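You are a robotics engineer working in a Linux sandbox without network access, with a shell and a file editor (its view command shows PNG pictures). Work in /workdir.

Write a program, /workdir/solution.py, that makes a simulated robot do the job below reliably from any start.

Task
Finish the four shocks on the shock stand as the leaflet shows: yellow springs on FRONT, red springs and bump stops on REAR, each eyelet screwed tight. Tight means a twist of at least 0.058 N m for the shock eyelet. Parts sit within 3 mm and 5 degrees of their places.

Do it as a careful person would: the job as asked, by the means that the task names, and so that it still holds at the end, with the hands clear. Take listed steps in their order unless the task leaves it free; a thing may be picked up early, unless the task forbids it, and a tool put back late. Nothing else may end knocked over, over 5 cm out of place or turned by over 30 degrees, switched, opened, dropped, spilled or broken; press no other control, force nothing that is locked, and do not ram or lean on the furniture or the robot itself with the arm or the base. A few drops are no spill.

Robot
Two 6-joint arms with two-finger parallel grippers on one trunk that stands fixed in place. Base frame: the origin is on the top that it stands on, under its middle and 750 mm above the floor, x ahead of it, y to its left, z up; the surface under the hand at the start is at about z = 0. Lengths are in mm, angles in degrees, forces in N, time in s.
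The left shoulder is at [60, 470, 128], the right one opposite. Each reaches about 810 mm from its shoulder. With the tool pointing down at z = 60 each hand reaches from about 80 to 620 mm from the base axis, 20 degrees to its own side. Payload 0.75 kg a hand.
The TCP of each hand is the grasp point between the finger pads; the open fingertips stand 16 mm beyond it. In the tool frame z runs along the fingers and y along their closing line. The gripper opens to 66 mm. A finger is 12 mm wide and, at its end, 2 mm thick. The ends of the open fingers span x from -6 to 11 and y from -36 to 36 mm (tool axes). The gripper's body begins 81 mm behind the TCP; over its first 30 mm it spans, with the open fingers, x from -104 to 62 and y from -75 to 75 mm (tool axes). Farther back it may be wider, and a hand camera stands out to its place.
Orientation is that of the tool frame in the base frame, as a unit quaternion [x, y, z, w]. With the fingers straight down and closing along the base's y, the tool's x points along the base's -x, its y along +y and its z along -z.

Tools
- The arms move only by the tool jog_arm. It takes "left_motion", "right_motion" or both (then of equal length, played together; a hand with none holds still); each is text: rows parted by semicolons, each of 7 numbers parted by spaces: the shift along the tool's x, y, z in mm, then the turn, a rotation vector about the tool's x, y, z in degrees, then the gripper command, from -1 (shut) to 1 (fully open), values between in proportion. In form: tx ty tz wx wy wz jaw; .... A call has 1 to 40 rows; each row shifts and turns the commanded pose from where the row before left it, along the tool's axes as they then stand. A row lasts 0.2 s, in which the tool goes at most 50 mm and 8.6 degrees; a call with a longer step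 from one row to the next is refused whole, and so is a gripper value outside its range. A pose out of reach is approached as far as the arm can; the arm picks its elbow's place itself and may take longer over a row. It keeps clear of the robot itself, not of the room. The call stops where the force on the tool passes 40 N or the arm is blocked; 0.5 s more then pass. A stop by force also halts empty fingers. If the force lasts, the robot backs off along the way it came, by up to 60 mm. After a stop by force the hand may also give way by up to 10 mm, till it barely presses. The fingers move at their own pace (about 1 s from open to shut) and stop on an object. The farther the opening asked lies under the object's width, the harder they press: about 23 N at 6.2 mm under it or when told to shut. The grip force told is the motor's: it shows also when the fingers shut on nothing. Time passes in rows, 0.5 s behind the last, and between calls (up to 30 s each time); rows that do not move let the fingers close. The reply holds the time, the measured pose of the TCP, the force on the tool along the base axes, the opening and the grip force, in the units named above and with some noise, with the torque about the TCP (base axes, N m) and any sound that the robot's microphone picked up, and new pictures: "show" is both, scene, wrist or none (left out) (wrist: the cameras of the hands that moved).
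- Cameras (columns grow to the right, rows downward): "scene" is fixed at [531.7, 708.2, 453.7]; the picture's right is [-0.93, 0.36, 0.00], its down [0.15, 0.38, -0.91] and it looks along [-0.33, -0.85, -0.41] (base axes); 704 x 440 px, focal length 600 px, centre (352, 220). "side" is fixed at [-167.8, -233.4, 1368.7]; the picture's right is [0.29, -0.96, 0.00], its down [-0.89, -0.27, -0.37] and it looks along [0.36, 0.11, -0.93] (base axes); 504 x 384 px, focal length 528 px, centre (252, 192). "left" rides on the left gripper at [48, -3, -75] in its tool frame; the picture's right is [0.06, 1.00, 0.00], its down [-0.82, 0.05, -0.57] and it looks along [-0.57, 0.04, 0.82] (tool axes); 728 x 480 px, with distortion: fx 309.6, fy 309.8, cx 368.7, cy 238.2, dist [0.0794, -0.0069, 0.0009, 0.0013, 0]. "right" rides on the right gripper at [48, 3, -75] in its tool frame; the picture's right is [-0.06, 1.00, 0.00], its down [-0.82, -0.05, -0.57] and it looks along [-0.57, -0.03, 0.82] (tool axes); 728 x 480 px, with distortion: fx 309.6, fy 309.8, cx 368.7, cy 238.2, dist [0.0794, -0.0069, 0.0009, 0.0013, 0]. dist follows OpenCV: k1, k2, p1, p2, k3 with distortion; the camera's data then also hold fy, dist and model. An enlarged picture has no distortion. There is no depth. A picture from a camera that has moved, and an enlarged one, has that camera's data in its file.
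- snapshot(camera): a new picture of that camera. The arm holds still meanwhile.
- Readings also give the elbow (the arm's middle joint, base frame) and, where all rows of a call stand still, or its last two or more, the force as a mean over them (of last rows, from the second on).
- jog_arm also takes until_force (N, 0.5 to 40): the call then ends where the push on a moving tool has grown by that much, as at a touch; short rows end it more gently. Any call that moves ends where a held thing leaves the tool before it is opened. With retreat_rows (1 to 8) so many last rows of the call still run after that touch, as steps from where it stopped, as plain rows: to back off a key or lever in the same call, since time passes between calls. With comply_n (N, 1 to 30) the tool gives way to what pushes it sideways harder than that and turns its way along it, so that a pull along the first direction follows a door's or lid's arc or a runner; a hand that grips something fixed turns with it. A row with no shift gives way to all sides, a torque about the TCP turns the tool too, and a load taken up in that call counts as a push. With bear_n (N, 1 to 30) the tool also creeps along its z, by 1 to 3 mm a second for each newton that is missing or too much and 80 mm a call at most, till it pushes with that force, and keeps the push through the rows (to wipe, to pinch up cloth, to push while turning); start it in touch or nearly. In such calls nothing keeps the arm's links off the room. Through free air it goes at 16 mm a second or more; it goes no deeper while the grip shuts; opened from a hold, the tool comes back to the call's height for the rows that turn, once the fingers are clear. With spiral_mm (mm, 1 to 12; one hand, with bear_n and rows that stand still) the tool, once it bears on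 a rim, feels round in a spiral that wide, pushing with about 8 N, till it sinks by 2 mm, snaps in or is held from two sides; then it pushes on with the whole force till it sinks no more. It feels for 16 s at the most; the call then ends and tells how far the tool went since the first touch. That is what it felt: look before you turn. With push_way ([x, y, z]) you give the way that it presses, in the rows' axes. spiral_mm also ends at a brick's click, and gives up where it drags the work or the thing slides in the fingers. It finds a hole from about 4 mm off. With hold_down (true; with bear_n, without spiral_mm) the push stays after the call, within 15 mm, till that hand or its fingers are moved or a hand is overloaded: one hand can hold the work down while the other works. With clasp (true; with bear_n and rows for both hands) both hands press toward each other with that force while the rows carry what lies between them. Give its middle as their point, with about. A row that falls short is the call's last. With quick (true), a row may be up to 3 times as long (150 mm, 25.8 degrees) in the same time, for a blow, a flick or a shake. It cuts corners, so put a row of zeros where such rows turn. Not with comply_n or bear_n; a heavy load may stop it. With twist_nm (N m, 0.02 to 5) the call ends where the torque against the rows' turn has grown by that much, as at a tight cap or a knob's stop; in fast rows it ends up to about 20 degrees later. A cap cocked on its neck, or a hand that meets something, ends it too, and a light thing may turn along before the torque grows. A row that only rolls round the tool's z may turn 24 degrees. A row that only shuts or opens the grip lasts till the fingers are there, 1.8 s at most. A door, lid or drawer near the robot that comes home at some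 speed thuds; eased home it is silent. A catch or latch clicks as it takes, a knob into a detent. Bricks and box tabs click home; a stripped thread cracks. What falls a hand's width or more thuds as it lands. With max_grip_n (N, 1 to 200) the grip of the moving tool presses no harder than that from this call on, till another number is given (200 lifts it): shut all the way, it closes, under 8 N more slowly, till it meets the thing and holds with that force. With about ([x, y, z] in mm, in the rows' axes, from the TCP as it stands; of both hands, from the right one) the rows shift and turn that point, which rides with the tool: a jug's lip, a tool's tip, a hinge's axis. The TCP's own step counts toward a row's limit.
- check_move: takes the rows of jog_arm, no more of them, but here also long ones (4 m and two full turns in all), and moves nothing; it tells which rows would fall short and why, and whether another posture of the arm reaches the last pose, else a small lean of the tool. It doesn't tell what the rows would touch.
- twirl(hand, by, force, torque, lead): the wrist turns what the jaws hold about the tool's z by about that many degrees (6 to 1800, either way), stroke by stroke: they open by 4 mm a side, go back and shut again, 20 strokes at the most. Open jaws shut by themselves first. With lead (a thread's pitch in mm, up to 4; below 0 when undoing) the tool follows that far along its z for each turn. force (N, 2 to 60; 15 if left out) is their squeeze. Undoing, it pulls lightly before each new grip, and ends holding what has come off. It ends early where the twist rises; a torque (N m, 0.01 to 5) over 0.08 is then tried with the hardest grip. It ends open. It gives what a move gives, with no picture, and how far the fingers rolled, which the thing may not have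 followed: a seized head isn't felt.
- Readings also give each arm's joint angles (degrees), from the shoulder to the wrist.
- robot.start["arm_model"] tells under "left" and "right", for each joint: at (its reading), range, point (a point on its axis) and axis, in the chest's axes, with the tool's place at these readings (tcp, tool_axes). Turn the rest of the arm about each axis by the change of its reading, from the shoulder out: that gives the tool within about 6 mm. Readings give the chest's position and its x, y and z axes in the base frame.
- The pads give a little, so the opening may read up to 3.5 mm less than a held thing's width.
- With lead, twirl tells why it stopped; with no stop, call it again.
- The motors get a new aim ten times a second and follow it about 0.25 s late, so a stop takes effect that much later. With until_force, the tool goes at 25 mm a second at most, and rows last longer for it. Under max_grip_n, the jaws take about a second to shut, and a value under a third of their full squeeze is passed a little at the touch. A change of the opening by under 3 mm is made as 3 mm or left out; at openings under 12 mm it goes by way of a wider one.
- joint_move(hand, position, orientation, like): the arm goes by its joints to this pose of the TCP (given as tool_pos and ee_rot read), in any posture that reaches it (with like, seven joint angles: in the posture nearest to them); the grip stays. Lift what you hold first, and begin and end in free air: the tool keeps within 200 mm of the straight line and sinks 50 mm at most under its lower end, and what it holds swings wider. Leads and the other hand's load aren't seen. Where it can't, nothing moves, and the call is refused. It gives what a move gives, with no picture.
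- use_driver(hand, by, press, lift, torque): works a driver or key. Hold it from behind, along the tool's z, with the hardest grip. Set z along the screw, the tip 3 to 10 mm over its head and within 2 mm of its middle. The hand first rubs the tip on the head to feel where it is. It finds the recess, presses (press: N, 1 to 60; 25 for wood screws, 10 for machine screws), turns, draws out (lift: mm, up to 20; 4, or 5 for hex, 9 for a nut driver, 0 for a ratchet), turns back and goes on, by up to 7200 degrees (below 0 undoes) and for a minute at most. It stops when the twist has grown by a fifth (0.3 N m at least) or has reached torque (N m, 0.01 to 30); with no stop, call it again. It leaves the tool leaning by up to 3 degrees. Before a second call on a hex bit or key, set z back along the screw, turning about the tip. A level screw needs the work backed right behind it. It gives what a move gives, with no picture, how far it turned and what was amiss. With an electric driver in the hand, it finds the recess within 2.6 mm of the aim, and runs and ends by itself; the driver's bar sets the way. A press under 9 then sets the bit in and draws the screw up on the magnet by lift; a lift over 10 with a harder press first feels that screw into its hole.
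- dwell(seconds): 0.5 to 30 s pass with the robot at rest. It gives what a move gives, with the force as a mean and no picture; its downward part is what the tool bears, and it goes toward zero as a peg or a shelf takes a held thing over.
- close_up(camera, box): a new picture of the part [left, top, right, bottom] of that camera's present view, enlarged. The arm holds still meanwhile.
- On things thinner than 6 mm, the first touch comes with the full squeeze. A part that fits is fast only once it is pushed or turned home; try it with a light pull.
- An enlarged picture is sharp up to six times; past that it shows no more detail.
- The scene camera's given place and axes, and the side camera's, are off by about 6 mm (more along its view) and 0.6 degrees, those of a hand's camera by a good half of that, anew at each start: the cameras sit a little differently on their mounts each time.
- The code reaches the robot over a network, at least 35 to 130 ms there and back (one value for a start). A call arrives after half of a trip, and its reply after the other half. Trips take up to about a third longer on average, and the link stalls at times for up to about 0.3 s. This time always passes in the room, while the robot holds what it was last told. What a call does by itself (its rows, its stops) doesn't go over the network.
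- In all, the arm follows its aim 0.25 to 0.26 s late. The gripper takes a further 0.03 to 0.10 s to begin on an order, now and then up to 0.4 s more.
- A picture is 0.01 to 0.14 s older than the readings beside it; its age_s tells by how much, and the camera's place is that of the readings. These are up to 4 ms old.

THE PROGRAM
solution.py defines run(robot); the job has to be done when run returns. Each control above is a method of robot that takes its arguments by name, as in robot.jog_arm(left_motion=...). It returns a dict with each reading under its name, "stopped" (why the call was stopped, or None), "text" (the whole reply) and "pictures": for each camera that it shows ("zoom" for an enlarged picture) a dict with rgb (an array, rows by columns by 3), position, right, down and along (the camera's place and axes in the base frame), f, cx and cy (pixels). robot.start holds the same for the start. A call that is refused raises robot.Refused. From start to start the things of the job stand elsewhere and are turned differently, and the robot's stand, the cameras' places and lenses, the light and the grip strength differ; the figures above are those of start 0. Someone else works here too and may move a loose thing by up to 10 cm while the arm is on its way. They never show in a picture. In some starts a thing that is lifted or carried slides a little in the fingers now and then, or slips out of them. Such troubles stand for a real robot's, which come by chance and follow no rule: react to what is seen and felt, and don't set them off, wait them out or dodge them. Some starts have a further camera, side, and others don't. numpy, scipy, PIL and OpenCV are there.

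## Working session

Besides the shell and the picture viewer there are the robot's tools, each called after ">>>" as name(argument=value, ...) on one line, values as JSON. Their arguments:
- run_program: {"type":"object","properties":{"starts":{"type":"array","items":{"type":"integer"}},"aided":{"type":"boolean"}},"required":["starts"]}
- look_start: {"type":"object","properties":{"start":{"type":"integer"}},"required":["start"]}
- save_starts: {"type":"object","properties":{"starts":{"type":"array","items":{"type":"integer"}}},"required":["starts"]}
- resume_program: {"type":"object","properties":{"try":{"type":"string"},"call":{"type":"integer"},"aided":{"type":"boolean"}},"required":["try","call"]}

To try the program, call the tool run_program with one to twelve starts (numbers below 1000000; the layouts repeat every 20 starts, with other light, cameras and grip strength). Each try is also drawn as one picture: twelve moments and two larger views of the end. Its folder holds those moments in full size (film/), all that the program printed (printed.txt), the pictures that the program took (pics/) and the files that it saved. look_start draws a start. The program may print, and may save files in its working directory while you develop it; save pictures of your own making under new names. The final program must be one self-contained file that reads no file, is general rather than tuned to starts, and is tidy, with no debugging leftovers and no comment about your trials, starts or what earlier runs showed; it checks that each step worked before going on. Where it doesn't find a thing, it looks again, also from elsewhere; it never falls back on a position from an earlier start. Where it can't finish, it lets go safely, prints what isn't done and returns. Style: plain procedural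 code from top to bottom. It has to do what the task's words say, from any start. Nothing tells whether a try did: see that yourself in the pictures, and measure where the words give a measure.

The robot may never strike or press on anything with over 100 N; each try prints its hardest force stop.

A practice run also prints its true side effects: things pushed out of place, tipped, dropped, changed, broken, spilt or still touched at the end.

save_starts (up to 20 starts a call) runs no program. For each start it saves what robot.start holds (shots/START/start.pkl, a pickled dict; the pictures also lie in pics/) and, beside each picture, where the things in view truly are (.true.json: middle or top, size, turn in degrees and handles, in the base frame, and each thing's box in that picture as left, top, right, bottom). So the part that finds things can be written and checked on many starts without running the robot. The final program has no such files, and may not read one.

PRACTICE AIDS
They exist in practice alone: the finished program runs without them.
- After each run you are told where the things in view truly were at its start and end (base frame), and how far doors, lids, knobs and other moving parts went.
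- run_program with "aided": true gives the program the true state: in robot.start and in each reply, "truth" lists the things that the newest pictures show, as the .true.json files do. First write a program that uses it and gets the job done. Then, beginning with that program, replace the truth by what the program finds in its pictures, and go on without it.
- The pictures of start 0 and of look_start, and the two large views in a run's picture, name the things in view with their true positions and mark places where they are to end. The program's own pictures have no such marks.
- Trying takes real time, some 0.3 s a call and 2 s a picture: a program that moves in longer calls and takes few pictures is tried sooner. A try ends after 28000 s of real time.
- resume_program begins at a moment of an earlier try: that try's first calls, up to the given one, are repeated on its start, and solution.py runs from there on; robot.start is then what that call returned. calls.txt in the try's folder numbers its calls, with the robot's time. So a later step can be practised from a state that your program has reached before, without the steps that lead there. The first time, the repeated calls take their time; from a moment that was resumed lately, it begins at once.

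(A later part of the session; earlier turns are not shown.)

>>> run_program(starts=[421,426,434,84,85,89,92,93,95,96,98])

```text
start 421: the program ran to its end; ended at 2108 s after 1127 calls; force stops 2, the hardest at 42 N; side effects: none; picture: runs/042_start421/film.png
truly, at the start (base frame, mm): preload collar middle [231.0, 224.0, 21.0], turned 145.0 degrees; short spring middle [430.0, 243.0, 47.0], turned -90.0 degrees; spring cup middle [237.0, -43.0, 22.0], turned -75.0 degrees; preload collar middle [286.0, -170.0, 21.0], turned 25.0 degrees; short spring middle [430.0, -135.0, 47.0], turned -90.0 degrees; spring cup middle [177.0, -112.0, 6.0], turned 143.0 degrees; preload collar middle [221.0, 45.0, 21.0], turned 100.0 degrees; long spring middle [408.0, 190.0, 54.0], turned -179.0 degrees; spring cup middle [253.0, 120.0, 22.0], turned 106.0 degrees; bump stop middle [430.0, 301.0, 22.0], turned -90.0 degrees; preload collar middle [207.0, -300.0, 5.0], turned -68.0 degrees; long spring middle [415.0, -176.0, 54.0], turned 122.0 degrees; spring cup middle [322.0, -282.0, 22.0], turned 21.0 degrees; bump stop middle [430.0, -251.0, 22.0], turned -90.0 degrees; shock eyelet middle [291.0, 306.0, 21.0], turned 30.0 degrees; shock eyelet middle [270.0, -251.0, 30.0], turned -90.0 degrees
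truly, at the end (base frame, mm): preload collar middle [351.0, 109.0, 50.0], turned 174.0 degrees; short spring middle [350.0, 108.0, 86.0], turned -107.0 degrees; spring cup middle [351.0, 52.0, 120.0], turned -107.0 degrees; preload collar middle [350.0, -4.0, 50.0], turned -2.0 degrees; short spring middle [351.0, 52.0, 86.0], turned 63.0 degrees; spring cup middle [350.0, -4.0, 134.0], turned 21.0 degrees; preload collar middle [350.0, 52.0, 50.0], turned 163.0 degrees; long spring middle [350.0, -4.0, 93.0], turned 149.0 degrees; spring cup middle [351.0, 108.0, 120.0], turned -152.0 degrees; bump stop middle [350.0, -3.0, 108.0], turned -82.0 degrees; preload collar middle [350.0, -59.0, 50.0], turned 66.0 degrees; long spring middle [350.0, -59.0, 93.0], turned 113.0 degrees; spring cup middle [350.0, -59.0, 134.0], turned 19.0 degrees; bump stop middle [350.0, -59.0, 108.0], turned -77.0 degrees; shock eyelet middle [350.0, 52.0, 140.0], turned -90.0 degrees; shock eyelet middle [350.0, -60.0, 154.0], turned -99.0 degrees
Mishap: practice drop.
Mishap: the collar is no longer where it was.
Mishap: practice drop.
Mishap: practice drop.
Mishap: practice drop.
Mishap: practice drop.
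Mishap: practice drop.
The eyelet of the outer REAR shock is tight at 0.15 N m.
Mishap: the left arm was stopped: stopped in row 16 (left hand): the held thing left the tool; the commanded pose is now the measured one.
The eyelet of the inner REAR shock is tight at 0.15 N m.
Mishap: the left arm was stopped: stopped in row 4 (left hand): the force on the tool passed its limit at 42 N (the readings are from after the stop); the commanded pose is now the measured one.
Mishap: the left arm was stopped: stopped in row 6 (left hand): the force on the tool passed its limit at 40 N (the readings are from after the stop); the commanded pose is now the measured one.
The eyelet of the inner FRONT shock is tight at 0.12 N m.
The eyelet of the outer FRONT shock is tight at 0.11 N m.
All four shocks are finished.

start 426: the program ran to its end; ended at 1846 s after 999 calls; force stops 0; side effects: none; picture: runs/042_start426/film.png
truly, at the start (base frame, mm): preload collar middle [189.0, 288.0, 5.0], turned 58.0 degrees; short spring middle [430.0, 193.0, 47.0], turned -90.0 degrees; spring cup middle [264.0, 62.0, 22.0], turned -107.0 degrees; preload collar middle [336.0, -179.0, 21.0], turned -21.0 degrees; short spring middle [413.0, -198.0, 47.0], turned 57.0 degrees; spring cup middle [288.0, -377.0, 6.0], turned 11.0 degrees; preload collar middle [266.0, -80.0, 21.0], turned 56.0 degrees; long spring middle [430.0, 135.0, 54.0], turned -90.0 degrees; spring cup middle [285.0, -32.0, 22.0], turned 7.0 degrees; bump stop middle [430.0, 251.0, 22.0], turned -90.0 degrees; preload collar middle [201.0, -295.0, 13.0], turned 171.0 degrees; long spring middle [430.0, -243.0, 54.0], turned -90.0 degrees; spring cup middle [465.0, -371.0, 6.0], turned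 -124.0 degrees; bump stop middle [430.0, -301.0, 22.0], turned -90.0 degrees; shock eyelet middle [270.0, 251.0, 30.0], turned -90.0 degrees; shock eyelet middle [254.0, -318.0, 21.0], turned 180.0 degrees
truly, at the end (base frame, mm): preload collar middle [350.0, 59.0, 50.0], turned 177.0 degrees; short spring middle [351.0, 59.0, 86.0], turned -64.0 degrees; spring cup middle [351.0, 58.0, 120.0], turned -29.0 degrees; preload collar middle [351.0, -53.0, 50.0], turned 112.0 degrees; short spring middle [350.0, 2.0, 86.0], turned 177.0 degrees; spring cup middle [351.0, -109.0, 134.0], turned 167.0 degrees; preload collar middle [351.0, 3.0, 50.0], turned 41.0 degrees; long spring middle [351.0, -54.0, 93.0], turned -61.0 degrees; spring cup middle [350.0, 3.0, 120.0], turned 21.0 degrees; bump stop middle [351.0, -53.0, 108.0], turned -78.0 degrees; preload collar middle [351.0, -109.0, 50.0], turned 157.0 degrees; long spring middle [351.0, -109.0, 93.0], turned -74.0 degrees; spring cup middle [351.0, -53.0, 134.0], turned 23.0 degrees; bump stop middle [350.0, -109.0, 108.0], turned -64.0 degrees; shock eyelet middle [351.0, 3.0, 140.0], turned -88.0 degrees; shock eyelet middle [351.0, -109.0, 154.0], turned -88.0 degrees
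Mishap: practice drop.
Mishap: the collar has got stuck on its way down.
Mishap: practice drop.
Mishap: practice drop.
Mishap: practice drop.
Mishap: practice drop.
Mishap: practice drop.
The eyelet of the outer REAR shock is tight at 0.16 N m.
Mishap: the eyelet is not on the shock.
The eyelet of the inner REAR shock is tight at 0.19 N m.
The eyelet of the inner FRONT shock is tight at 0.18 N m.
The eyelet of the outer FRONT shock is tight at 0.12 N m.
All four shocks are finished.

start 434: the program ran to its end; ended at 1040 s after 527 calls; force stops 0; side effects: none; picture: runs/042_start434/film.png
truly, at the start (base frame, mm): preload collar middle [252.0, 75.0, 21.0], turned -64.0 degrees; short spring middle [430.0, 243.0, 47.0], turned -90.0 degrees; spring cup middle [371.0, 352.0, 6.0], turned -82.0 degrees; preload collar middle [176.0, -277.0, 5.0], turned -38.0 degrees; short spring middle [430.0, -135.0, 47.0], turned -90.0 degrees; spring cup middle [505.0, -293.0, 6.0], turned -36.0 degrees; preload collar middle [255.0, 7.0, 21.0], turned -132.0 degrees; long spring middle [430.0, 185.0, 54.0], turned -90.0 degrees; spring cup middle [322.0, 364.0, 6.0], turned 17.0 degrees; bump stop middle [430.0, 301.0, 22.0], turned -90.0 degrees; preload collar middle [176.0, -216.0, 5.0], turned 156.0 degrees; long spring middle [412.0, -208.0, 54.0], turned -15.0 degrees; spring cup middle [453.0, -339.0, 6.0], turned 176.0 degrees; bump stop middle [430.0, -251.0, 22.0], turned -90.0 degrees; shock eyelet middle [270.0, 301.0, 30.0], turned -90.0 degrees; shock eyelet middle [255.0, -245.0, 21.0], turned 56.0 degrees
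truly, at the end (base frame, mm): preload collar middle [337.0, 77.0, 65.0], turned 20.0 degrees; short spring middle [430.0, 243.0, 47.0], turned -90.0 degrees; spring cup middle [371.0, 352.0, 6.0], turned -82.0 degrees; preload collar middle [343.0, -34.0, 52.0], turned -157.0 degrees; short spring middle [430.0, -135.0, 47.0], turned -90.0 degrees; spring cup middle [505.0, -293.0, 6.0], turned -36.0 degrees; preload collar middle [338.0, 77.0, 56.0], turned -61.0 degrees; long spring middle [430.0, 185.0, 54.0], turned -90.0 degrees; spring cup middle [322.0, 364.0, 6.0], turned 17.0 degrees; bump stop middle [430.0, 301.0, 22.0], turned -90.0 degrees; preload collar middle [340.0, 22.0, 54.0], turned 37.0 degrees; long spring middle [412.0, -208.0, 54.0], turned -15.0 degrees; spring cup middle [453.0, -339.0, 6.0], turned 176.0 degrees; bump stop middle [430.0, -251.0, 22.0], turned -90.0 degrees; shock eyelet middle [270.0, 301.0, 30.0], turned -90.0 degrees; shock eyelet middle [255.0, -245.0, 21.0], turned 56.0 degrees
Mishap: practice drop.
Mishap: the left arm was stopped: stopped in row 7 (left hand): the held thing left the tool; the commanded pose is now the measured one.
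Mishap: the left arm was stopped: stopped in row 6 (left hand): the held thing left the tool; the commanded pose is now the measured one.
Mishap: the collar is not on the shock.
Mishap: the collar has got stuck on its way down.
Mishap: the collar has got stuck on its way down.
Mishap: the collar has got stuck on its way down.
Mishap: the collar has got stuck on its way down.
Mishap: the collar has got stuck on its way down.
Mishap: the collar has got stuck on its way down.
Mishap: the collar has got stuck on its way down.
Mishap: the collar has got stuck on its way down.
Not done: collar on the inner FRONT shock; collar on the outer FRONT shock; bump stop on the outer REAR shock; bump stop on the inner REAR shock; short spring on the inner FRONT shock; short spring on the outer FRONT shock; long spring on the outer REAR shock; long spring on the inner REAR shock; cup on the outer REAR shock; cup on the inner REAR shock; cup on the inner FRONT shock; cup on the outer FRONT shock; eyelet on the outer REAR shock; eyelet on the inner REAR shock; eyelet on the inner FRONT shock; eyelet on the outer FRONT shock; tightening the eyelet of the outer REAR shock; tightening the eyelet of the inner REAR shock; tightening the eyelet of the inner FRONT shock; tightening the eyelet of the outer FRONT shock.

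start 84: the program ran to its end; ended at 1762 s after 943 calls; force stops 0; side effects: none; picture: runs/042_start84/film.png
truly, at the start (base frame, mm): preload collar middle [193.0, 261.0, 5.0], turned -114.0 degrees; short spring middle [439.0, 263.0, 47.0], turned 60.0 degrees; spring cup middle [419.0, 366.0, 6.0], turned 81.0 degrees; preload collar middle [530.0, -239.0, 5.0], turned -170.0 degrees; short spring middle [430.0, -135.0, 47.0], turned -90.0 degrees; spring cup middle [381.0, -337.0, 6.0], turned -8.0 degrees; preload collar middle [198.0, 334.0, 12.0], turned -98.0 degrees; long spring middle [430.0, 185.0, 54.0], turned -90.0 degrees; spring cup middle [237.0, 129.0, 22.0], turned -113.0 degrees; bump stop middle [430.0, 301.0, 22.0], turned -90.0 degrees; preload collar middle [507.0, -289.0, 5.0], turned -24.0 degrees; long spring middle [430.0, -193.0, 54.0], turned -90.0 degrees; spring cup middle [305.0, -223.0, 22.0], turned -155.0 degrees; shock eyelet middle [270.0, 301.0, 30.0], turned -90.0 degrees; shock eyelet middle [266.0, -264.0, 21.0], turned 31.0 degrees; shock eyelet middle [350.0, 301.0, 30.0], turned -90.0 degrees
truly, at the end (base frame, mm): preload collar middle [350.0, 53.0, 50.0], turned 6.0 degrees; short spring middle [350.0, 109.0, 86.0], turned 59.0 degrees; spring cup middle [350.0, 109.0, 120.0], turned -68.0 degrees; preload collar middle [350.0, -3.0, 50.0], turned -108.0 degrees; short spring middle [350.0, 52.0, 86.0], turned -91.0 degrees; spring cup middle [350.0, -59.0, 134.0], turned 141.0 degrees; preload collar middle [351.0, 108.0, 50.0], turned -105.0 degrees; long spring middle [350.0, -4.0, 93.0], turned -121.0 degrees; spring cup middle [350.0, 52.0, 120.0], turned -87.0 degrees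; bump stop middle [350.0, -3.0, 108.0], turned -82.0 degrees; preload collar middle [350.0, -59.0, 50.0], turned -82.0 degrees; long spring middle [350.0, -59.0, 93.0], turned -61.0 degrees; spring cup middle [350.0, -3.0, 134.0], turned -142.0 degrees; bump stop middle [350.0, -59.0, 108.0], turned -15.0 degrees; shock eyelet middle [350.0, 53.0, 140.0], turned -95.0 degrees; shock eyelet middle [350.0, -59.0, 154.0], turned -90.0 degrees
The eyelet of the outer REAR shock is tight at 0.11 N m.
The eyelet of the inner REAR shock is tight at 0.18 N m.
The eyelet of the inner FRONT shock is tight at 0.14 N m.
The eyelet of the outer FRONT shock is tight at 0.13 N m.
All four shocks are finished.

start 85: the program ran to its end; ended at 1910 s after 993 calls; force stops 0; side effects: none; picture: runs/042_start85/film.png
truly, at the start (base frame, mm): preload collar middle [196.0, 151.0, 5.0], turned -46.0 degrees; short spring middle [442.0, 163.0, 47.0], turned -43.0 degrees; spring cup middle [245.0, 39.0, 22.0], turned 126.0 degrees; preload collar middle [500.0, -340.0, 13.0], turned -146.0 degrees; short spring middle [430.0, -235.0, 47.0], turned -90.0 degrees; spring cup middle [443.0, -409.0, 6.0], turned -105.0 degrees; preload collar middle [235.0, -98.0, 21.0], turned -147.0 degrees; long spring middle [430.0, 85.0, 54.0], turned -90.0 degrees; spring cup middle [322.0, 244.0, 13.0], turned 5.0 degrees; bump stop middle [430.0, 201.0, 22.0], turned -90.0 degrees; preload collar middle [374.0, -435.0, 5.0], turned -167.0 degrees; long spring middle [430.0, -293.0, 54.0], turned -90.0 degrees; spring cup middle [282.0, -427.0, 6.0], turned -159.0 degrees; bump stop middle [446.0, -344.0, 22.0], turned 115.0 degrees; shock eyelet middle [280.0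, 215.0, 21.0], turned -37.0 degrees; shock eyelet middle [270.0, -351.0, 30.0], turned -90.0 degrees
truly, at the end (base frame, mm): preload collar middle [351.0, 9.0, 50.0], turned 75.0 degrees; short spring middle [351.0, 10.0, 86.0], turned 15.0 degrees; spring cup middle [351.0, -47.0, 120.0], turned 50.0 degrees; preload collar middle [351.0, -103.0, 50.0], turned -164.0 degrees; short spring middle [351.0, -47.0, 86.0], turned -44.0 degrees; spring cup middle [351.0, -103.0, 134.0], turned 117.0 degrees; preload collar middle [351.0, -47.0, 50.0], turned -164.0 degrees; long spring middle [351.0, -103.0, 93.0], turned -61.0 degrees; spring cup middle [351.0, 9.0, 120.0], turned 160.0 degrees; bump stop middle [351.0, -103.0, 108.0], turned -83.0 degrees; preload collar middle [350.0, -159.0, 50.0], turned -31.0 degrees; long spring middle [351.0, -159.0, 93.0], turned -76.0 degrees; spring cup middle [351.0, -159.0, 134.0], turned 4.0 degrees; bump stop middle [351.0, -159.0, 108.0], turned 126.0 degrees; shock eyelet middle [351.0, 9.0, 140.0], turned -91.0 degrees; shock eyelet middle [351.0, -103.0, 154.0], turned 92.0 degrees
The eyelet of the outer REAR shock is tight at 0.17 N m.
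The eyelet of the inner REAR shock is tight at 0.15 N m.
The eyelet of the inner FRONT shock is tight at 0.16 N m.
The eyelet of the outer FRONT shock is tight at 0.16 N m.
All four shocks are finished.

start 89: the program ran to its end; ended at 1529 s after 853 calls; force stops 0; side effects: none; picture: runs/042_start89/film.png
truly, at the start (base frame, mm): preload collar middle [355.0, 249.0, 21.0], turned 3.0 degrees; short spring middle [447.0, 256.0, 47.0], turned -104.0 degrees; spring cup middle [226.0, 138.0, 22.0], turned 105.0 degrees; preload collar middle [511.0, -241.0, 5.0], turned -79.0 degrees; short spring middle [430.0, -135.0, 47.0], turned -90.0 degrees; spring cup middle [201.0, -296.0, 6.0], turned 166.0 degrees; preload collar middle [254.0, -47.0, 21.0], turned 162.0 degrees; long spring middle [430.0, 185.0, 54.0], turned -90.0 degrees; spring cup middle [414.0, 0.0, 22.0], turned -28.0 degrees; bump stop middle [430.0, 301.0, 22.0], turned -90.0 degrees; preload collar middle [476.0, -308.0, 5.0], turned -30.0 degrees; long spring middle [430.0, -193.0, 54.0], turned -90.0 degrees; spring cup middle [396.0, -304.0, 6.0], turned -162.0 degrees; bump stop middle [430.0, -251.0, 22.0], turned -90.0 degrees; shock eyelet middle [270.0, 301.0, 30.0], turned -90.0 degrees; shock eyelet middle [270.0, -251.0, 30.0], turned -90.0 degrees
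truly, at the end (base frame, mm): preload collar middle [351.0, 108.0, 50.0], turned 18.0 degrees; short spring middle [351.0, 109.0, 86.0], turned 179.0 degrees; spring cup middle [350.0, 108.0, 120.0], turned 120.0 degrees; preload collar middle [350.0, -3.0, 50.0], turned -17.0 degrees; short spring middle [351.0, 53.0, 86.0], turned -17.0 degrees; spring cup middle [350.0, -3.0, 134.0], turned -32.0 degrees; preload collar middle [351.0, 53.0, 50.0], turned -107.0 degrees; long spring middle [351.0, -3.0, 93.0], turned -135.0 degrees; spring cup middle [350.0, 53.0, 120.0], turned 46.0 degrees; bump stop middle [351.0, -3.0, 108.0], turned -82.0 degrees; preload collar middle [351.0, -60.0, 50.0], turned 120.0 degrees; long spring middle [350.0, -60.0, 93.0], turned -61.0 degrees; spring cup middle [350.0, -60.0, 134.0], turned 167.0 degrees; bump stop middle [351.0, -60.0, 108.0], turned -68.0 degrees; shock eyelet middle [350.0, 52.0, 140.0], turned -89.0 degrees; shock eyelet middle [350.0, -60.0, 154.0], turned -107.0 degrees
The eyelet of the outer REAR shock is tight at 0.12 N m.
The eyelet of the inner REAR shock is tight at 0.16 N m.
The eyelet of the inner FRONT shock is tight at 0.12 N m.
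The eyelet of the outer FRONT shock is tight at 0.13 N m.
All four shocks are finished.

start 92: the program ran to its end; ended at 1902 s after 991 calls; force stops 0; side effects: none; picture: runs/042_start92/film.png
truly, at the start (base frame, mm): preload collar middle [180.0, 80.0, 5.0], turned 39.0 degrees; short spring middle [430.0, 143.0, 47.0], turned -90.0 degrees; spring cup middle [199.0, 186.0, 10.0], turned 24.0 degrees; preload collar middle [171.0, -346.0, 5.0], turned 45.0 degrees; short spring middle [430.0, -235.0, 47.0], turned -90.0 degrees; spring cup middle [415.0, -409.0, 6.0], turned -74.0 degrees; preload collar middle [190.0, 243.0, 5.0], turned 8.0 degrees; long spring middle [415.0, 101.0, 54.0], turned 52.0 degrees; spring cup middle [479.0, 71.0, 22.0], turned 24.0 degrees; bump stop middle [430.0, 201.0, 22.0], turned -90.0 degrees; preload collar middle [486.0, -350.0, 21.0], turned 28.0 degrees; long spring middle [430.0, -293.0, 54.0], turned -90.0 degrees; spring cup middle [347.0, -243.0, 22.0], turned 157.0 degrees; bump stop middle [421.0, -360.0, 22.0], turned 136.0 degrees; shock eyelet middle [270.0, 201.0, 30.0], turned -90.0 degrees; shock eyelet middle [257.0, -368.0, 21.0], turned 106.0 degrees
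truly, at the end (base frame, mm): preload collar middle [350.0, -46.0, 50.0], turned -170.0 degrees; short spring middle [351.0, 9.0, 86.0], turned -46.0 degrees; spring cup middle [351.0, 9.0, 120.0], turned 123.0 degrees; preload collar middle [351.0, -102.0, 50.0], turned -135.0 degrees; short spring middle [351.0, -46.0, 86.0], turned -76.0 degrees; spring cup middle [350.0, -158.0, 134.0], turned 75.0 degrees; preload collar middle [350.0, 10.0, 50.0], turned 159.0 degrees; long spring middle [350.0, -103.0, 93.0], turned 67.0 degrees; spring cup middle [350.0, -46.0, 120.0], turned -38.0 degrees; bump stop middle [350.0, -103.0, 108.0], turned -39.0 degrees; preload collar middle [350.0, -158.0, 50.0], turned 71.0 degrees; long spring middle [350.0, -159.0, 93.0], turned -76.0 degrees; spring cup middle [350.0, -102.0, 134.0], turned -85.0 degrees; bump stop middle [351.0, -158.0, 108.0], turned 136.0 degrees; shock eyelet middle [350.0, -46.0, 140.0], turned -90.0 degrees; shock eyelet middle [350.0, -158.0, 154.0], turned -90.0 degrees
The eyelet of the outer REAR shock is tight at 0.10 N m.
The eyelet of the inner REAR shock is tight at 0.10 N m.
The eyelet of the inner FRONT shock is tight at 0.11 N m.
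The eyelet of the outer FRONT shock is tight at 0.15 N m.
All four shocks are finished.

start 93: the program ran to its end; ended at 2074 s after 1071 calls; force stops 0; side effects: none; picture: runs/042_start93/film.png
truly, at the start (base frame, mm): preload collar middle [442.0, 113.0, 21.0], turned 71.0 degrees; short spring middle [430.0, 243.0, 47.0], turned -90.0 degrees; spring cup middle [201.0, 150.0, 13.0], turned 96.0 degrees; preload collar middle [201.0, -185.0, 13.0], turned 25.0 degrees; short spring middle [430.0, -135.0, 47.0], turned -90.0 degrees; spring cup middle [477.0, -237.0, 22.0], turned 64.0 degrees; preload collar middle [195.0, 40.0, 5.0], turned -107.0 degrees; long spring middle [430.0, 185.0, 54.0], turned -90.0 degrees; spring cup middle [419.0, -65.0, 22.0], turned -15.0 degrees; bump stop middle [430.0, 301.0, 22.0], turned -90.0 degrees; preload collar middle [323.0, -349.0, 5.0], turned -159.0 degrees; long spring middle [430.0, -193.0, 54.0], turned -90.0 degrees; spring cup middle [256.0, -322.0, 6.0], turned 90.0 degrees; bump stop middle [430.0, -251.0, 22.0], turned -90.0 degrees; shock eyelet middle [270.0, 301.0, 30.0], turned -90.0 degrees; shock eyelet middle [277.0, -270.0, 21.0], turned 54.0 degrees
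truly, at the end (base frame, mm): preload collar middle [350.0, 108.0, 50.0], turned 55.0 degrees; short spring middle [350.0, 109.0, 86.0], turned -76.0 degrees; spring cup middle [350.0, 109.0, 120.0], turned -168.0 degrees; preload collar middle [350.0, -3.0, 50.0], turned -31.0 degrees; short spring middle [350.0, 52.0, 86.0], turned -91.0 degrees; spring cup middle [350.0, -3.0, 134.0], turned 93.0 degrees; preload collar middle [350.0, 53.0, 50.0], turned 12.0 degrees; long spring middle [350.0, -4.0, 93.0], turned -121.0 degrees; spring cup middle [350.0, 52.0, 120.0], turned -62.0 degrees; bump stop middle [350.0, -4.0, 108.0], turned -83.0 degrees; preload collar middle [350.0, -59.0, 50.0], turned -12.0 degrees; long spring middle [350.0, -59.0, 93.0], turned -61.0 degrees; spring cup middle [350.0, -59.0, 134.0], turned -120.0 degrees; bump stop middle [350.0, -59.0, 108.0], turned -56.0 degrees; shock eyelet middle [350.0, 53.0, 140.0], turned -91.0 degrees; shock eyelet middle [350.0, -3.0, 154.0], turned -104.0 degrees
Mishap: the eyelet is no longer where it was.
The eyelet of the outer REAR shock is tight at 0.21 N m.
The eyelet of the inner REAR shock is tight at 0.15 N m.
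The eyelet of the inner FRONT shock is tight at 0.15 N m.
The eyelet of the outer FRONT shock is tight at 0.12 N m.
All four shocks are finished.

start 95: the program ran to its end; ended at 1826 s after 980 calls; force stops 0; side effects: none; picture: runs/042_start95/film.png
truly, at the start (base frame, mm): preload collar middle [238.0, 204.0, 21.0], turned 13.0 degrees; short spring middle [430.0, 243.0, 47.0], turned -90.0 degrees; spring cup middle [199.0, 114.0, 12.0], turned 112.0 degrees; preload collar middle [385.0, -324.0, 5.0], turned -121.0 degrees; short spring middle [430.0, -135.0, 47.0], turned -90.0 degrees; spring cup middle [226.0, -213.0, 22.0], turned -48.0 degrees; preload collar middle [174.0, 200.0, 5.0], turned 159.0 degrees; long spring middle [430.0, 185.0, 54.0], turned -90.0 degrees; spring cup middle [261.0, 276.0, 22.0], turned -140.0 degrees; bump stop middle [430.0, 301.0, 22.0], turned -90.0 degrees; preload collar middle [332.0, -321.0, 5.0], turned 84.0 degrees; long spring middle [430.0, -193.0, 54.0], turned -90.0 degrees; spring cup middle [474.0, -319.0, 6.0], turned 141.0 degrees; bump stop middle [421.0, -256.0, 22.0], turned -47.0 degrees; shock eyelet middle [267.0, 319.0, 21.0], turned 72.0 degrees; shock eyelet middle [270.0, -251.0, 30.0], turned -90.0 degrees
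truly, at the end (base frame, mm): preload collar middle [351.0, 109.0, 50.0], turned 12.0 degrees; short spring middle [351.0, 110.0, 86.0], turned -60.0 degrees; spring cup middle [351.0, 53.0, 120.0], turned -116.0 degrees; preload collar middle [351.0, -59.0, 50.0], turned 29.0 degrees; short spring middle [351.0, 53.0, 86.0], turned -92.0 degrees; spring cup middle [351.0, -3.0, 134.0], turned -139.0 degrees; preload collar middle [350.0, 53.0, 50.0], turned 86.0 degrees; long spring middle [351.0, -3.0, 93.0], turned -136.0 degrees; spring cup middle [351.0, 109.0, 120.0], turned -82.0 degrees; bump stop middle [351.0, -3.0, 108.0], turned -80.0 degrees; preload collar middle [351.0, -3.0, 50.0], turned 171.0 degrees; long spring middle [350.0, -59.0, 93.0], turned -76.0 degrees; spring cup middle [351.0, -59.0, 134.0], turned -84.0 degrees; bump stop middle [351.0, -59.0, 108.0], turned -7.0 degrees; shock eyelet middle [351.0, 109.0, 140.0], turned -89.0 degrees; shock eyelet middle [351.0, -59.0, 154.0], turned -88.0 degrees
The eyelet of the outer REAR shock is tight at 0.14 N m.
The eyelet of the inner REAR shock is tight at 0.13 N m.
The eyelet of the inner FRONT shock is tight at 0.13 N m.
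The eyelet of the outer FRONT shock is tight at 0.12 N m.
All four shocks are finished.

start 96: the program ran to its end; ended at 1722 s after 921 calls; force stops 0; side effects: none; picture: runs/042_start96/film.png
truly, at the start (base frame, mm): preload collar middle [217.0, 20.0, 21.0], turned -133.0 degrees; short spring middle [429.0, 266.0, 47.0], turned -19.0 degrees; spring cup middle [236.0, 364.0, 6.0], turned -47.0 degrees; preload collar middle [237.0, -189.0, 21.0], turned -170.0 degrees; short spring middle [411.0, -151.0, 47.0], turned 119.0 degrees; spring cup middle [169.0, -269.0, 6.0], turned -92.0 degrees; preload collar middle [234.0, 173.0, 21.0], turned -108.0 degrees; long spring middle [430.0, 185.0, 54.0], turned -90.0 degrees; spring cup middle [274.0, -21.0, 22.0], turned -75.0 degrees; bump stop middle [430.0, 301.0, 22.0], turned -90.0 degrees; preload collar middle [280.0, -296.0, 12.0], turned 36.0 degrees; long spring middle [430.0, -193.0, 54.0], turned -90.0 degrees; spring cup middle [385.0, -337.0, 6.0], turned 143.0 degrees; bump stop middle [430.0, -251.0, 22.0], turned -90.0 degrees; shock eyelet middle [270.0, 301.0, 30.0], turned -90.0 degrees; shock eyelet middle [270.0, -251.0, 30.0], turned -90.0 degrees
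truly, at the end (base frame, mm): preload collar middle [351.0, 53.0, 50.0], turned -148.0 degrees; short spring middle [351.0, 108.0, 86.0], turned -6.0 degrees; spring cup middle [351.0, 109.0, 120.0], turned 161.0 degrees; preload collar middle [351.0, -3.0, 50.0], turned -166.0 degrees; short spring middle [350.0, 53.0, 86.0], turned -166.0 degrees; spring cup middle [351.0, -3.0, 134.0], turned 17.0 degrees; preload collar middle [351.0, 109.0, 50.0], turned -91.0 degrees; long spring middle [351.0, -4.0, 93.0], turned -121.0 degrees; spring cup middle [351.0, 53.0, 120.0], turned 58.0 degrees; bump stop middle [351.0, -3.0, 108.0], turned -38.0 degrees; preload collar middle [351.0, -59.0, 50.0], turned -120.0 degrees; long spring middle [351.0, -59.0, 93.0], turned -76.0 degrees; spring cup middle [351.0, -59.0, 134.0], turned -68.0 degrees; bump stop middle [351.0, -59.0, 108.0], turned -96.0 degrees; shock eyelet middle [351.0, 53.0, 140.0], turned -89.0 degrees; shock eyelet middle [351.0, -59.0, 154.0], turned -83.0 degrees
The eyelet of the outer REAR shock is tight at 0.12 N m.
The eyelet of the inner REAR shock is tight at 0.13 N m.
The eyelet of the inner FRONT shock is tight at 0.13 N m.
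The eyelet of the outer FRONT shock is tight at 0.15 N m.
All four shocks are finished.

start 98: the program ran to its end; ended at 1804 s after 974 calls; force stops 0; side effects: none; picture: runs/042_start98/film.png
truly, at the start (base frame, mm): preload collar middle [259.0, -66.0, 21.0], turned 51.0 degrees; short spring middle [443.0, 262.0, 47.0], turned 103.0 degrees; spring cup middle [189.0, 17.0, 6.0], turned 106.0 degrees; preload collar middle [203.0, -233.0, 14.0], turned 163.0 degrees; short spring middle [430.0, -135.0, 47.0], turned -90.0 degrees; spring cup middle [178.0, -124.0, 6.0], turned 12.0 degrees; preload collar middle [396.0, 268.0, 21.0], turned -5.0 degrees; long spring middle [430.0, 185.0, 54.0], turned -90.0 degrees; spring cup middle [466.0, 95.0, 22.0], turned -97.0 degrees; bump stop middle [430.0, 301.0, 22.0], turned -90.0 degrees; preload collar middle [343.0, -325.0, 5.0], turned 143.0 degrees; long spring middle [430.0, -193.0, 54.0], turned -90.0 degrees; spring cup middle [302.0, -184.0, 22.0], turned -79.0 degrees; bump stop middle [446.0, -268.0, 22.0], turned -134.0 degrees; shock eyelet middle [286.0, 315.0, 21.0], turned 32.0 degrees; shock eyelet middle [270.0, -251.0, 30.0], turned -90.0 degrees
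truly, at the end (base frame, mm): preload collar middle [351.0, 53.0, 50.0], turned 126.0 degrees; short spring middle [350.0, 109.0, 86.0], turned 27.0 degrees; spring cup middle [350.0, 52.0, 120.0], turned 16.0 degrees; preload collar middle [350.0, -3.0, 50.0], turned 60.0 degrees; short spring middle [351.0, 52.0, 86.0], turned -121.0 degrees; spring cup middle [350.0, -3.0, 134.0], turned -96.0 degrees; preload collar middle [351.0, 108.0, 50.0], turned -49.0 degrees; long spring middle [350.0, -3.0, 93.0], turned -120.0 degrees; spring cup middle [350.0, 109.0, 120.0], turned -114.0 degrees; bump stop middle [351.0, -3.0, 108.0], turned -81.0 degrees; preload collar middle [350.0, -60.0, 50.0], turned -69.0 degrees; long spring middle [350.0, -60.0, 93.0], turned -61.0 degrees; spring cup middle [350.0, -60.0, 134.0], turned -52.0 degrees; bump stop middle [350.0, -59.0, 108.0], turned -54.0 degrees; shock eyelet middle [351.0, 109.0, 140.0], turned 91.0 degrees; shock eyelet middle [350.0, -3.0, 154.0], turned -94.0 degrees
The eyelet of the outer REAR shock is tight at 0.20 N m.
The eyelet of the inner REAR shock is tight at 0.10 N m.
The eyelet of the inner FRONT shock is tight at 0.10 N m.
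The eyelet of the outer FRONT shock is tight at 0.15 N m.
All four shocks are finished.
```

```bash
cd /workdir; sed -n 1,110p runs/042_start434/log.txt | cut -c1-175
```

```text
   6    6 SURVEY
  50   99 stand [-0.87  0.04  0.00] [ 0.02 -0.01  0.03] 396.92 0.37
  50  117 == checkpoint collar-84
  56  128 examine collar [ 175.54 -274.61    4.50] [ 176.12 -272.03    4.43] 0.11 1.80 0.60
  56  134 grip right 3.57 180.00 -20.00 False
  59  139 last look [ 0.20  0.25 -0.01] 170.04 0.66
  60  140 hover [ 1.99  1.60  2.00]
  61  141 hover [ 0.34  0.55 -0.64]
  62  142 nudge [ 0.63  0.66  0.17] [ 0.00  1.83  0.60  0.35 -2.04 -0.58] [ 0.02 -0.11  0.01  0.01 -0.22 -0.19] [-0.10  0.70  2.10] 38.90
  63  142 shut [-0.71  0.32 -0.32] 25.70
  64  143 nudge [ 0.83  0.91  1.68] [ 0.00 -2.47 -0.89 -0.80  2.99  1.59] [-0.03 -0.20 -0.23 -0.00  0.23 -0.29] [ 0.80  0.30 -3.10] 25.70
  64  143 mount collar -84.00 60.00 8.00 1.55 71.57
  69  153 held [-0.53 -0.07  0.38] [-0.05 -0.17  0.16] (167.22 0.54) (175.20 0.55)
  69  154 stand [ 0.05  0.17 -0.01] [ 0.03 -0.02 -0.08] 211.12 0.40
  70  155 hover [ 0.01 -0.18  0.99]
  71  156 nudge [-0.32  0.35 -0.78] [ 0.00  0.54  1.71  0.08 -2.11  0.00] [ 0.01  0.07  0.03  0.11 -0.07  0.04] [-0.50 -0.30  1.20] 25.70
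  72  157 nudge [ 0.07  0.46 -0.57] [ 0.00  0.44  1.76 -0.09 -2.23  0.00] [-0.06  0.26 -0.34  0.23  0.32 -0.19] [ 0.50  0.80  1.80] 25.70
  73  158 nudge [ 0.38  0.54  0.40] [ 0.00  0.35  2.00 -0.01 -2.60  0.00] [-0.02  0.16 -0.35  0.07  0.28 -0.02] [ 0.40  0.40  2.10] 25.70
  74  160 nudge [ 0.04 -0.16 -0.24] [ 0.00  0.54  1.89  0.05 -2.53  0.00] [ 0.04 -0.02  0.08 -0.14 -0.08  0.05] [ 0.20 -0.20  1.20] 25.70
  75  161 sink [-0.45 -0.23  0.07] 8 [-0.20 -2.20 -0.20] 25.70
  76  163 nudge [-0.14  0.51 -0.12] [ 0.00  0.00  2.63  0.05 -4.02  0.00] [-0.09  0.05 -0.03  0.43 -0.09 -0.24] [ 1.20  1.90  0.70] 25.70
  77  164 nudge [ 0.05  0.37 -0.34] [ 0.00  0.91  0.83 -0.10 -1.45  0.00] [ 0.01  0.07 -0.04  0.05 -0.05  0.10] [ 0.40  0.20  1.80] 25.70
  78  166 nudge [ 0.01  0.47 -0.72] [ 0.00  0.80  1.02  0.04 -1.81 -0.41] [-0.06  0.28 -0.37  0.27  0.39 -0.19] [-0.30 -1.30  1.90] 25.70
  80  168 nudge [-0.80 -0.30 -4.17] [ 0.00 -1.16 -1.30 -0.12  2.45  0.00] [-0.00  0.52 -0.10  0.16  0.21 -0.12] [ 0.00  0.10 -3.00] 38.80
  83  172 on shock collar [ 0.06 -0.04 -0.36] [-0.22 -0.05 -0.00] 72.81 0.50
  83  172 == checkpoint collar-28
  89  180 examine collar [ 175.95 -208.60    4.50] [ 175.99 -211.00    4.39] 0.28 1.71 0.57
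  89  182 grip right 3.49 180.00 -10.00 False
  92  186 last look [ 0.04  0.32  0.03] 164.48 0.66
  93  187 hover [ 0.84  2.55  0.33]
  94  188 hover [-0.66  0.75  0.81]
  95  189 nudge [ 0.10  0.22 -0.06] [ 0.00  1.75  0.78  0.05 -2.40  0.00] [ 0.03  0.06 -0.07 -0.04  0.02 -0.13] [-0.20  0.60  1.10] 38.80
  96  189 shut [ 0.01 -0.08 -0.46] 25.80
  97  190 nudge [ 1.20 -0.09  0.52] [ 0.00 -2.10 -0.95 -0.43  2.96  0.57] [-0.05 -0.09 -0.06 -0.28  0.00  0.29] [ 0.10  0.20 -3.10] 26.00
  97  191 mount collar -28.00 60.00 16.00 1.94 40.65
 101  198 held [ 0.04 -0.11 -0.02] [-0.05  0.09  0.08] (169.80 0.55) (169.73 0.55)
 101  198 stand [-0.01 -0.04  0.00] [ 0.02 -0.02 -0.22] 235.18 0.40
 102  200 hover [-0.80  0.91 -4.48]
 103  202 hover [ 0.23  0.52  0.34]
 103  202 !! DROP collar
 105  203 TROUBLE practice drop
 112  208 on shock collar [-0.09  0.06 -0.75] [-0.05 -0.20  0.00] 61.54 0.47
 112  208 == checkpoint collar28
 118  218 examine collar [ 255.40   11.17   20.50] [ 255.07   12.07   20.30] 0.28 1.69 0.56
 118  228 grip left 3.23 -135.00 0.00 False
 123  235 last look [-0.10 -0.11  0.04] 139.86 0.59
 124  236 hover [ 1.03 -0.87 -0.01]
 125  237 hover [-0.46  0.37 -2.61]
 126  238 hover [-0.18  0.30 -1.01]
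 127  239 nudge [ 0.27 -0.12  1.89] [ 0.00  0.68  0.81 -0.00 -1.62  0.00] [ 0.03 -0.17 -0.07 -0.01  0.14  0.03] [ 0.60 -1.60  1.70] 38.90
 128  239 nudge [ 0.29  0.32  1.69] [ 0.00  0.00  0.00 -0.06  0.06  0.00] [-0.03  0.02  0.01  0.18  0.03 -0.07] [-0.80  2.10 -0.20] 38.90
 129  240 nudge [ 0.29  0.22  1.79] [ 0.00  0.00  0.00 -0.11 -0.05  0.00] [-0.00  0.01 -0.04  0.11  0.08 -0.00] [-0.10  2.40 -0.70] 38.90
 130  241 shut [ 0.18  0.35  1.90] 26.00
 131  242 nudge [-0.12  0.29 -3.70] [ 0.00 -0.88 -0.89 -0.07  1.64  0.00] [ 0.02  0.54 -0.21 -0.04  0.14  0.05] [ 0.50 -1.30 -2.30] 26.00
 131  242 mount collar 28.00 285.00 2.00 1.37 45.11
 136  252 held [ 0.16 -0.11 -0.11] [ 0.23 -0.14  0.01] (157.20 0.51) (165.14 0.53)
 136  252 stand [-0.15 -0.19 -0.05] [-0.01  0.02  0.01] 339.66 0.38
 137  254 hover [ 0.35 -0.20 -2.53]
 138  256 hover [ 0.15 -0.60  1.07]
 139  258 nudge [-0.03 -0.10  1.00] [ 0.00  0.00  2.31  0.03 -2.14  0.00] [-0.02 -0.02 -0.16  0.05  0.15 -0.04] [ 2.70 -4.30  2.20] 26.00
 140  259 nudge [-0.20 -0.20  1.49] [ 0.00  0.00  2.50 -0.01 -2.58  0.00] [ 0.01 -0.05 -0.19 -0.06  0.18  0.15] [ 1.10 -2.80  0.90] 26.00
 141  260 nudge [ 0.62 -0.59  0.28] [ 0.00  0.38  1.96  0.04 -2.17  0.00] [ 0.01  0.17 -0.34  0.04  0.15 -0.01] [ 0.70 -1.10  2.60] 26.00
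 142  262 nudge [ 0.40 -0.50  2.57] [ 0.00  0.00  2.37 -0.07 -2.49  0.00] [-0.05 -0.01 -0.48  0.14  0.38 -0.08] [ 1.30 -1.70  2.10] 26.00
 143  265 !! jog_arm stopped in row 7 (left hand): the held thing left the tool; the commanded pose is now the measured one
 143  265 TROUBLE the left arm was stopped: stopped in row 7 (left hand): the held thing left the tool; the commanded pose is now the measured one
 144  267 set down [ 330.00  210.00   16.00] 330.00 0.00 0.32 1.20
 145  272 !! jog_arm stopped in row 6 (left hand): the held thing left the tool; the commanded pose is now the measured one
 145  272 TROUBLE the left arm was stopped: stopped in row 6 (left hand): the held thing left the tool; the commanded pose is now the measured one
 151  278 on shock collar [-0.02  0.03  1.20] [-0.05 -0.03 -0.00] -40.57 0.03
 154  282 on shock collar [-0.01  0.03  1.27] [-0.04 -0.04  0.00] -83.97 0.03
 157  288 on shock collar [-0.04  0.04  1.32] [ 0.03  0.03 -0.00] -127.41 0.03
 157  292 on shock collar [ 0.36 -0.24 37.32] [ 15.21   3.20   3.65] -92.86 0.09
 157  292 TROUBLE the collar is not on the shock
 164  304 examine collar [ 252.35   82.36   20.50] [ 252.00   80.00   20.33] 0.45 1.72 0.57
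 164  307 grip left 2.87 -90.00 0.00 False
 167  314 last look [ 0.00  0.00  0.03] 144.76 0.60
 168  315 hover [ 0.86  0.69 -0.63]
 169  316 nudge [ 0.43 -1.01  1.15] [ 0.00  0.99  0.59 -0.32 -1.53  0.00] [-0.04  0.00 -0.25  0.07  0.12 -0.25] [ 0.80 -0.80  2.40] 38.90
 170  317 shut [ 0.21 -0.93  0.45] 25.80
 171  319 nudge [-0.37  1.16 -3.22] [ 0.00 -1.23 -0.87  0.11  2.26  0.00] [ 0.02  0.29  0.21 -0.01 -0.16 -0.03] [-0.80  0.70 -2.10] 25.80
 171  319 mount collar 28.00 285.00 2.00 1.44 45.55
 175  325 held [-0.24 -0.13 -0.28] [-0.09 -0.29  0.00] (155.22 0.51) (160.06 0.52)
 175  325 stand [-5.09 -0.36  0.00] [ 0.00 -0.01 -0.54] -230.62 0.06
 217  422 stand [-2.02  0.81 -0.00] [ 0.03 -0.03  2.02] -158.69 0.14
 217  423 mount collar 28.00 285.00 4.00 1.45 56.98
 224  434 held [-0.13  0.05  4.04] [-0.01 -0.12  0.05] (-13.34 0.17) (161.52 0.52)
 224  435 stand [ 1.67 -2.64  0.00] [ 0.00 -0.02  2.60] 77.27 0.24
 225  437 hover [ 0.89 -0.42 -0.62]
 226  438 nudge [-0.05 -0.94  2.64] [ 0.00  0.00  2.98 -0.15 -3.01  0.00] [ 0.05 -0.04 -0.44 -0.26  0.27  0.24] [ 2.00 -2.30  2.00] 25.30
 227  440 nudge [-0.15  0.14  0.83] [ 0.00  0.67  2.42  0.13 -2.64  0.00] [-0.01 -0.20  0.17  0.03 -0.13 -0.03] [ 0.20 -1.60  1.60] 25.30
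 228  441 nudge [-0.03 -0.20  0.39] [ 0.00  0.75  1.95 -0.01 -2.53  0.00] [-0.02 -0.12  0.12  0.01 -0.16 -0.02] [ 0.40  0.30  1.60] 25.30
 229  444 sink [ 0.04  0.73  0.97] 8 [ 0.50  0.30  1.00] 25.30
 230  447 sink [ 0.01  1.31 -1.37] 8 [-1.80  2.70  0.00] 25.30
 231  449 nudge [ 0.56  0.89  0.52] [ 0.00 -0.79  3.40 -0.22 -4.58  1.03] [ 0.12  0.16 -0.36 -0.02  0.55 -0.18] [ 3.30 -3.50  3.50] 25.30
 232  452 nudge [ 1.06 -0.61  8.59] [ 0.00  0.47  1.45 -0.23 -2.26  0.00] [ 0.06 -0.63 -0.66 -0.03  0.84  0.05] [-0.60  2.20 13.10] 25.50
 234  454 nudge [-0.52  0.73 -5.37] [ 0.00 -0.86 -1.53  0.02  2.39  0.00] [-0.01  0.66 -0.04  0.02  0.10 -0.05] [-0.60 -0.20 -2.70] 39.40
 237  458 on shock collar [-0.13  0.15  4.37] [-0.02 -0.16 -0.00] 1.96 0.21
 240  463 on shock collar [ 0.03  0.40 -3.52] [-1.26  0.46 -0.00] 9.75 0.22
 243  467 on shock collar [ 0.08  0.51 -3.60] [-1.36  0.28 -0.00] 22.39 0.23
 243  468 on shock collar [-0.01  0.58 14.41] [ 2.33  0.09  2.37] 117.78 0.36
 243  468 TROUBLE the collar has got stuck on its way down
 243  483 grip left 4.16 -75.00 0.00 False
 246  488 last look [-0.01  0.05  0.00] 67.97 0.50
 247  489 hover [ 0.62 -0.08  0.41]
 248  490 nudge [-0.58 -0.99  0.54] [ 0.00  0.89  1.18 -0.14 -1.76  0.00] [-0.01 -0.08  0.02 -0.27 -0.13 -0.30] [ 0.30 -0.20  2.10] 39.40
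 249  491 shut [-0.01 -0.45  0.35] 25.30
 250  494 nudge [ 0.20 -0.47 -5.70] [ 0.00 -0.64 -1.59  0.09  2.46  0.00] [ 0.03  0.58  0.16 -0.11 -0.50  0.19] [ 1.60 -2.10 -3.40] 25.30
 251  497 nudge [ 0.11 -0.73 -6.31] [ 0.00 -1.23 -1.73  0.05  2.71  0.00] [-0.03  0.89 -0.23 -0.04 -0.05 -0.04] [ 1.30 -2.30 -4.60] 25.30
 251  497 mount collar 28.00 300.00 4.00 1.43 59.63
 255  504 held [ 0.58 -0.11  0.05] [-0.16 -0.22  0.06] (152.45 0.53) (155.23 0.53)
```

```bash
cd /workdir && sed -n 140,148p runs/042_start434/calls.txt | cut -c1-260; ls runs/042_start434/film runs/042_start434/pics | tr '\n' ' ' | cut -c1-1500
```

```text
140 288.3 s jog_arm
141 290.1 s jog_arm
142 291.9 s jog_arm
143 294.1 s jog_arm
144 295.5 s jog_arm
145 297.9 s jog_arm
146 299.3 s jog_arm
147 300.6 s jog_arm
148 301.5 s joint_move
runs/042_start434/film: 00_0s.png 01_27s.png 02_80s.png 03_118s.png 04_179s.png 05_231s.png 06_343s.png 07_439s.png 08_606s.png 09_752s.png 10_980s.png 11_1040s.png  runs/042_start434/pics: 000_left.json 000_left.png 000_right.json 000_right.png 000_scene.json 000_scene.png 000_side.json 000_side.png 011_left.json 011_left.png 014_left.json 014_left.png 016_left.json 016_left.png 019_left.json 019_left.png 021_left.json 021_left.png 024_left.json 024_left.png 026_left.json 026_left.png 029_left.json 029_left.png 031_left.json 031_left.png 037_right.json 037_right.png 040_right.json 040_right.png 042_right.json 042_right.png 045_right.json 045_right.png 047_right.json 047_right.png 050_right.json 050_right.png 052_right.json 052_right.png 055_right.json 055_right.png 057_right.json 057_right.png 060_right.json 060_right.png 061_zoom.json 061_zoom.png 063_right.json 063_right.png 064_zoom.json 064_zoom.png 067_right.json 067_right.png 068_zoom.json 068_zoom.png 070_right.json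 070_right.png 071_zoom.json 071_zoom.png 074_right.json 074_right.png 075_zoom.json 075_zoom.png 084_right.json 084_right.png 085_zoom.json 085_zoom.png 086_left.json 086_left.png 087_zoom.json 087_zoom.png 102_right.json 102_right.png 103_zoom.json 103_zoom.png 106_right.json 106_right.png 107_zoom.json 107_zoom.png 109_right.json 109_right.png 110_zoom.json 110_zoom.png 113_right.json 113_right.png 114_zoom.json 114_zoom.png 122_right.json 122_right.png 123_zoom.json 123_zoom.png 124_zoom.json 124_zoom.p
```

```bash
cd /workdir && python3 - <<'E'
import glob,cv2,numpy as np
fs=[f for f in sorted(glob.glob('runs/042_start434/pics/*zoom.png'))]
print([f[-12:-9] for f in fs[:30]])
sel=[f for f in fs if 160<int(f.split('/')[-1][:3])<235][:6]
ims=[cv2.resize(cv2.imread(f),(480,320)) for f in sel]
for f,i in zip(sel,ims): cv2.putText(i,f[-12:-9],(5,20),0,0.6,(0,0,255),2)
while len(ims)%3: ims.append(np.zeros_like(ims[0]))
cv2.imwrite('v/a.png',np.vstack([np.hstack(ims[i:i+3]) for i in range(0,len(ims),3)]))
E
grep -n -B12 -A14 "passed its limit at 42" runs/042_start421/log.txt | cut -c1-175 | head -70
```

```text
['061', '064', '068', '071', '075', '085', '087', '103', '107', '110', '114', '123', '124', '136', '139', '142', '148', '160', '162', '179', '182', '186', '189', '193', '197', '204', '205', '248', '251', '257']
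482- 876 1488 examine eyelet [ 240.34  178.36   22.61] [ 239.34  180.74   21.02] 97.60 2.05 0.53
483- 876 1500 grip left 7.46 30.06 38.00 False
484- 880 1510 last look [ 0.08  0.04  0.02] 67.32 0.66
485- 881 1511 hover [ 1.99 -0.88 -0.76]
486- 882 1511 hover [ 1.28 -0.39 -0.75]
487- 883 1512 nudge [ 0.30 -0.57 -1.22] [ 0.00  2.18  0.70 -0.76 -1.79  1.93] [-0.07  0.25 -0.14  0.01 -0.11  0.07] [ 0.00  0.00  1.00] 23.40
488- 884 1513 shut [-0.28 -0.47 -1.67] 9.90
489- 885 1515 nudge [ 0.35 -0.17 -1.06] [ 0.00 -2.20 -0.56  0.82  1.93 -2.19] [-0.01  0.23 -0.11  0.04 -0.04  0.26] [-0.10  0.00 -2.40] 9.90
490- 885 1515 set down [ 240.00  135.00   16.00] 240.00 4.00 -55.36 2.77
491- 890 1526 held [ 0.09  0.08 -0.07] [-0.10  0.01  0.03] (36.26 0.41) (36.52 0.41)
492- 891 1532 hover [ 6.49 -9.68 18.53]
493- 892 1537 hover [ 4.88 -6.07 17.20]
494: 893 1539 !! jog_arm stops so far: 1, the hardest at 42 N | stopped in row 4 (left hand): the force on the tool passed its limit at 42 N (the readings are from after the s
495: 893 1539 TROUBLE the left arm was stopped: stopped in row 4 (left hand): the force on the tool passed its limit at 42 N (the readings are from after the stop); the comman
496- 894 1542 set down [ 240.00  135.00   16.00] 240.00 4.00 -55.37 2.76
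497- 900 1550 held [-0.05  0.05 -0.06] [-0.09  0.19  0.00] (39.11 0.42) (39.83 0.43)
498- 901 1555 hover [ 3.83 -8.87 17.02]
499- 902 1559 hover [ 5.05 -5.53 15.77]
500- 903 1563 !! jog_arm stops so far: 2, the hardest at 42 N | stopped in row 6 (left hand): the force on the tool passed its limit at 40 N (the readings are from after the s
501- 903 1563 TROUBLE the left arm was stopped: stopped in row 6 (left hand): the force on the tool passed its limit at 40 N (the readings are from after the stop); the comman
502- 904 1565 set down [ 240.00  135.00   16.00] 240.00 4.00 -55.56 2.81
503- 910 1572 held [-1.98  0.12 -3.84] [  0.17 -18.01   1.25] (-21.83 0.08) (47.46 0.47)
504- 910 1573 set down [ 240.00  180.00   16.00] 210.00 0.00 -41.54 3.41
505- 914 1579 held [ 0.09  0.08 -0.15] [-0.09  0.05 -0.65] (18.69 0.32) (23.72 0.35)
506- 915 1581 hover [ 2.14  0.55 -0.75]
507- 916 1582 sink [ 0.59  1.58  0.78] 5 [-1.60  0.90  1.20] 9.90
508- 917 1584 sink [ 0.45  1.38  1.40] 5 [-1.20  2.70  3.10] 9.90
509- 919 1588 nudge [ 0.66 -0.97  0.15] [ 0.00 -1.92 -0.61  0.49  1.96 -1.66] [-0.05  0.11 -0.22 -0.04  0.02  0.12] [ 0.60 -0.20 -2.70] 22.80
```

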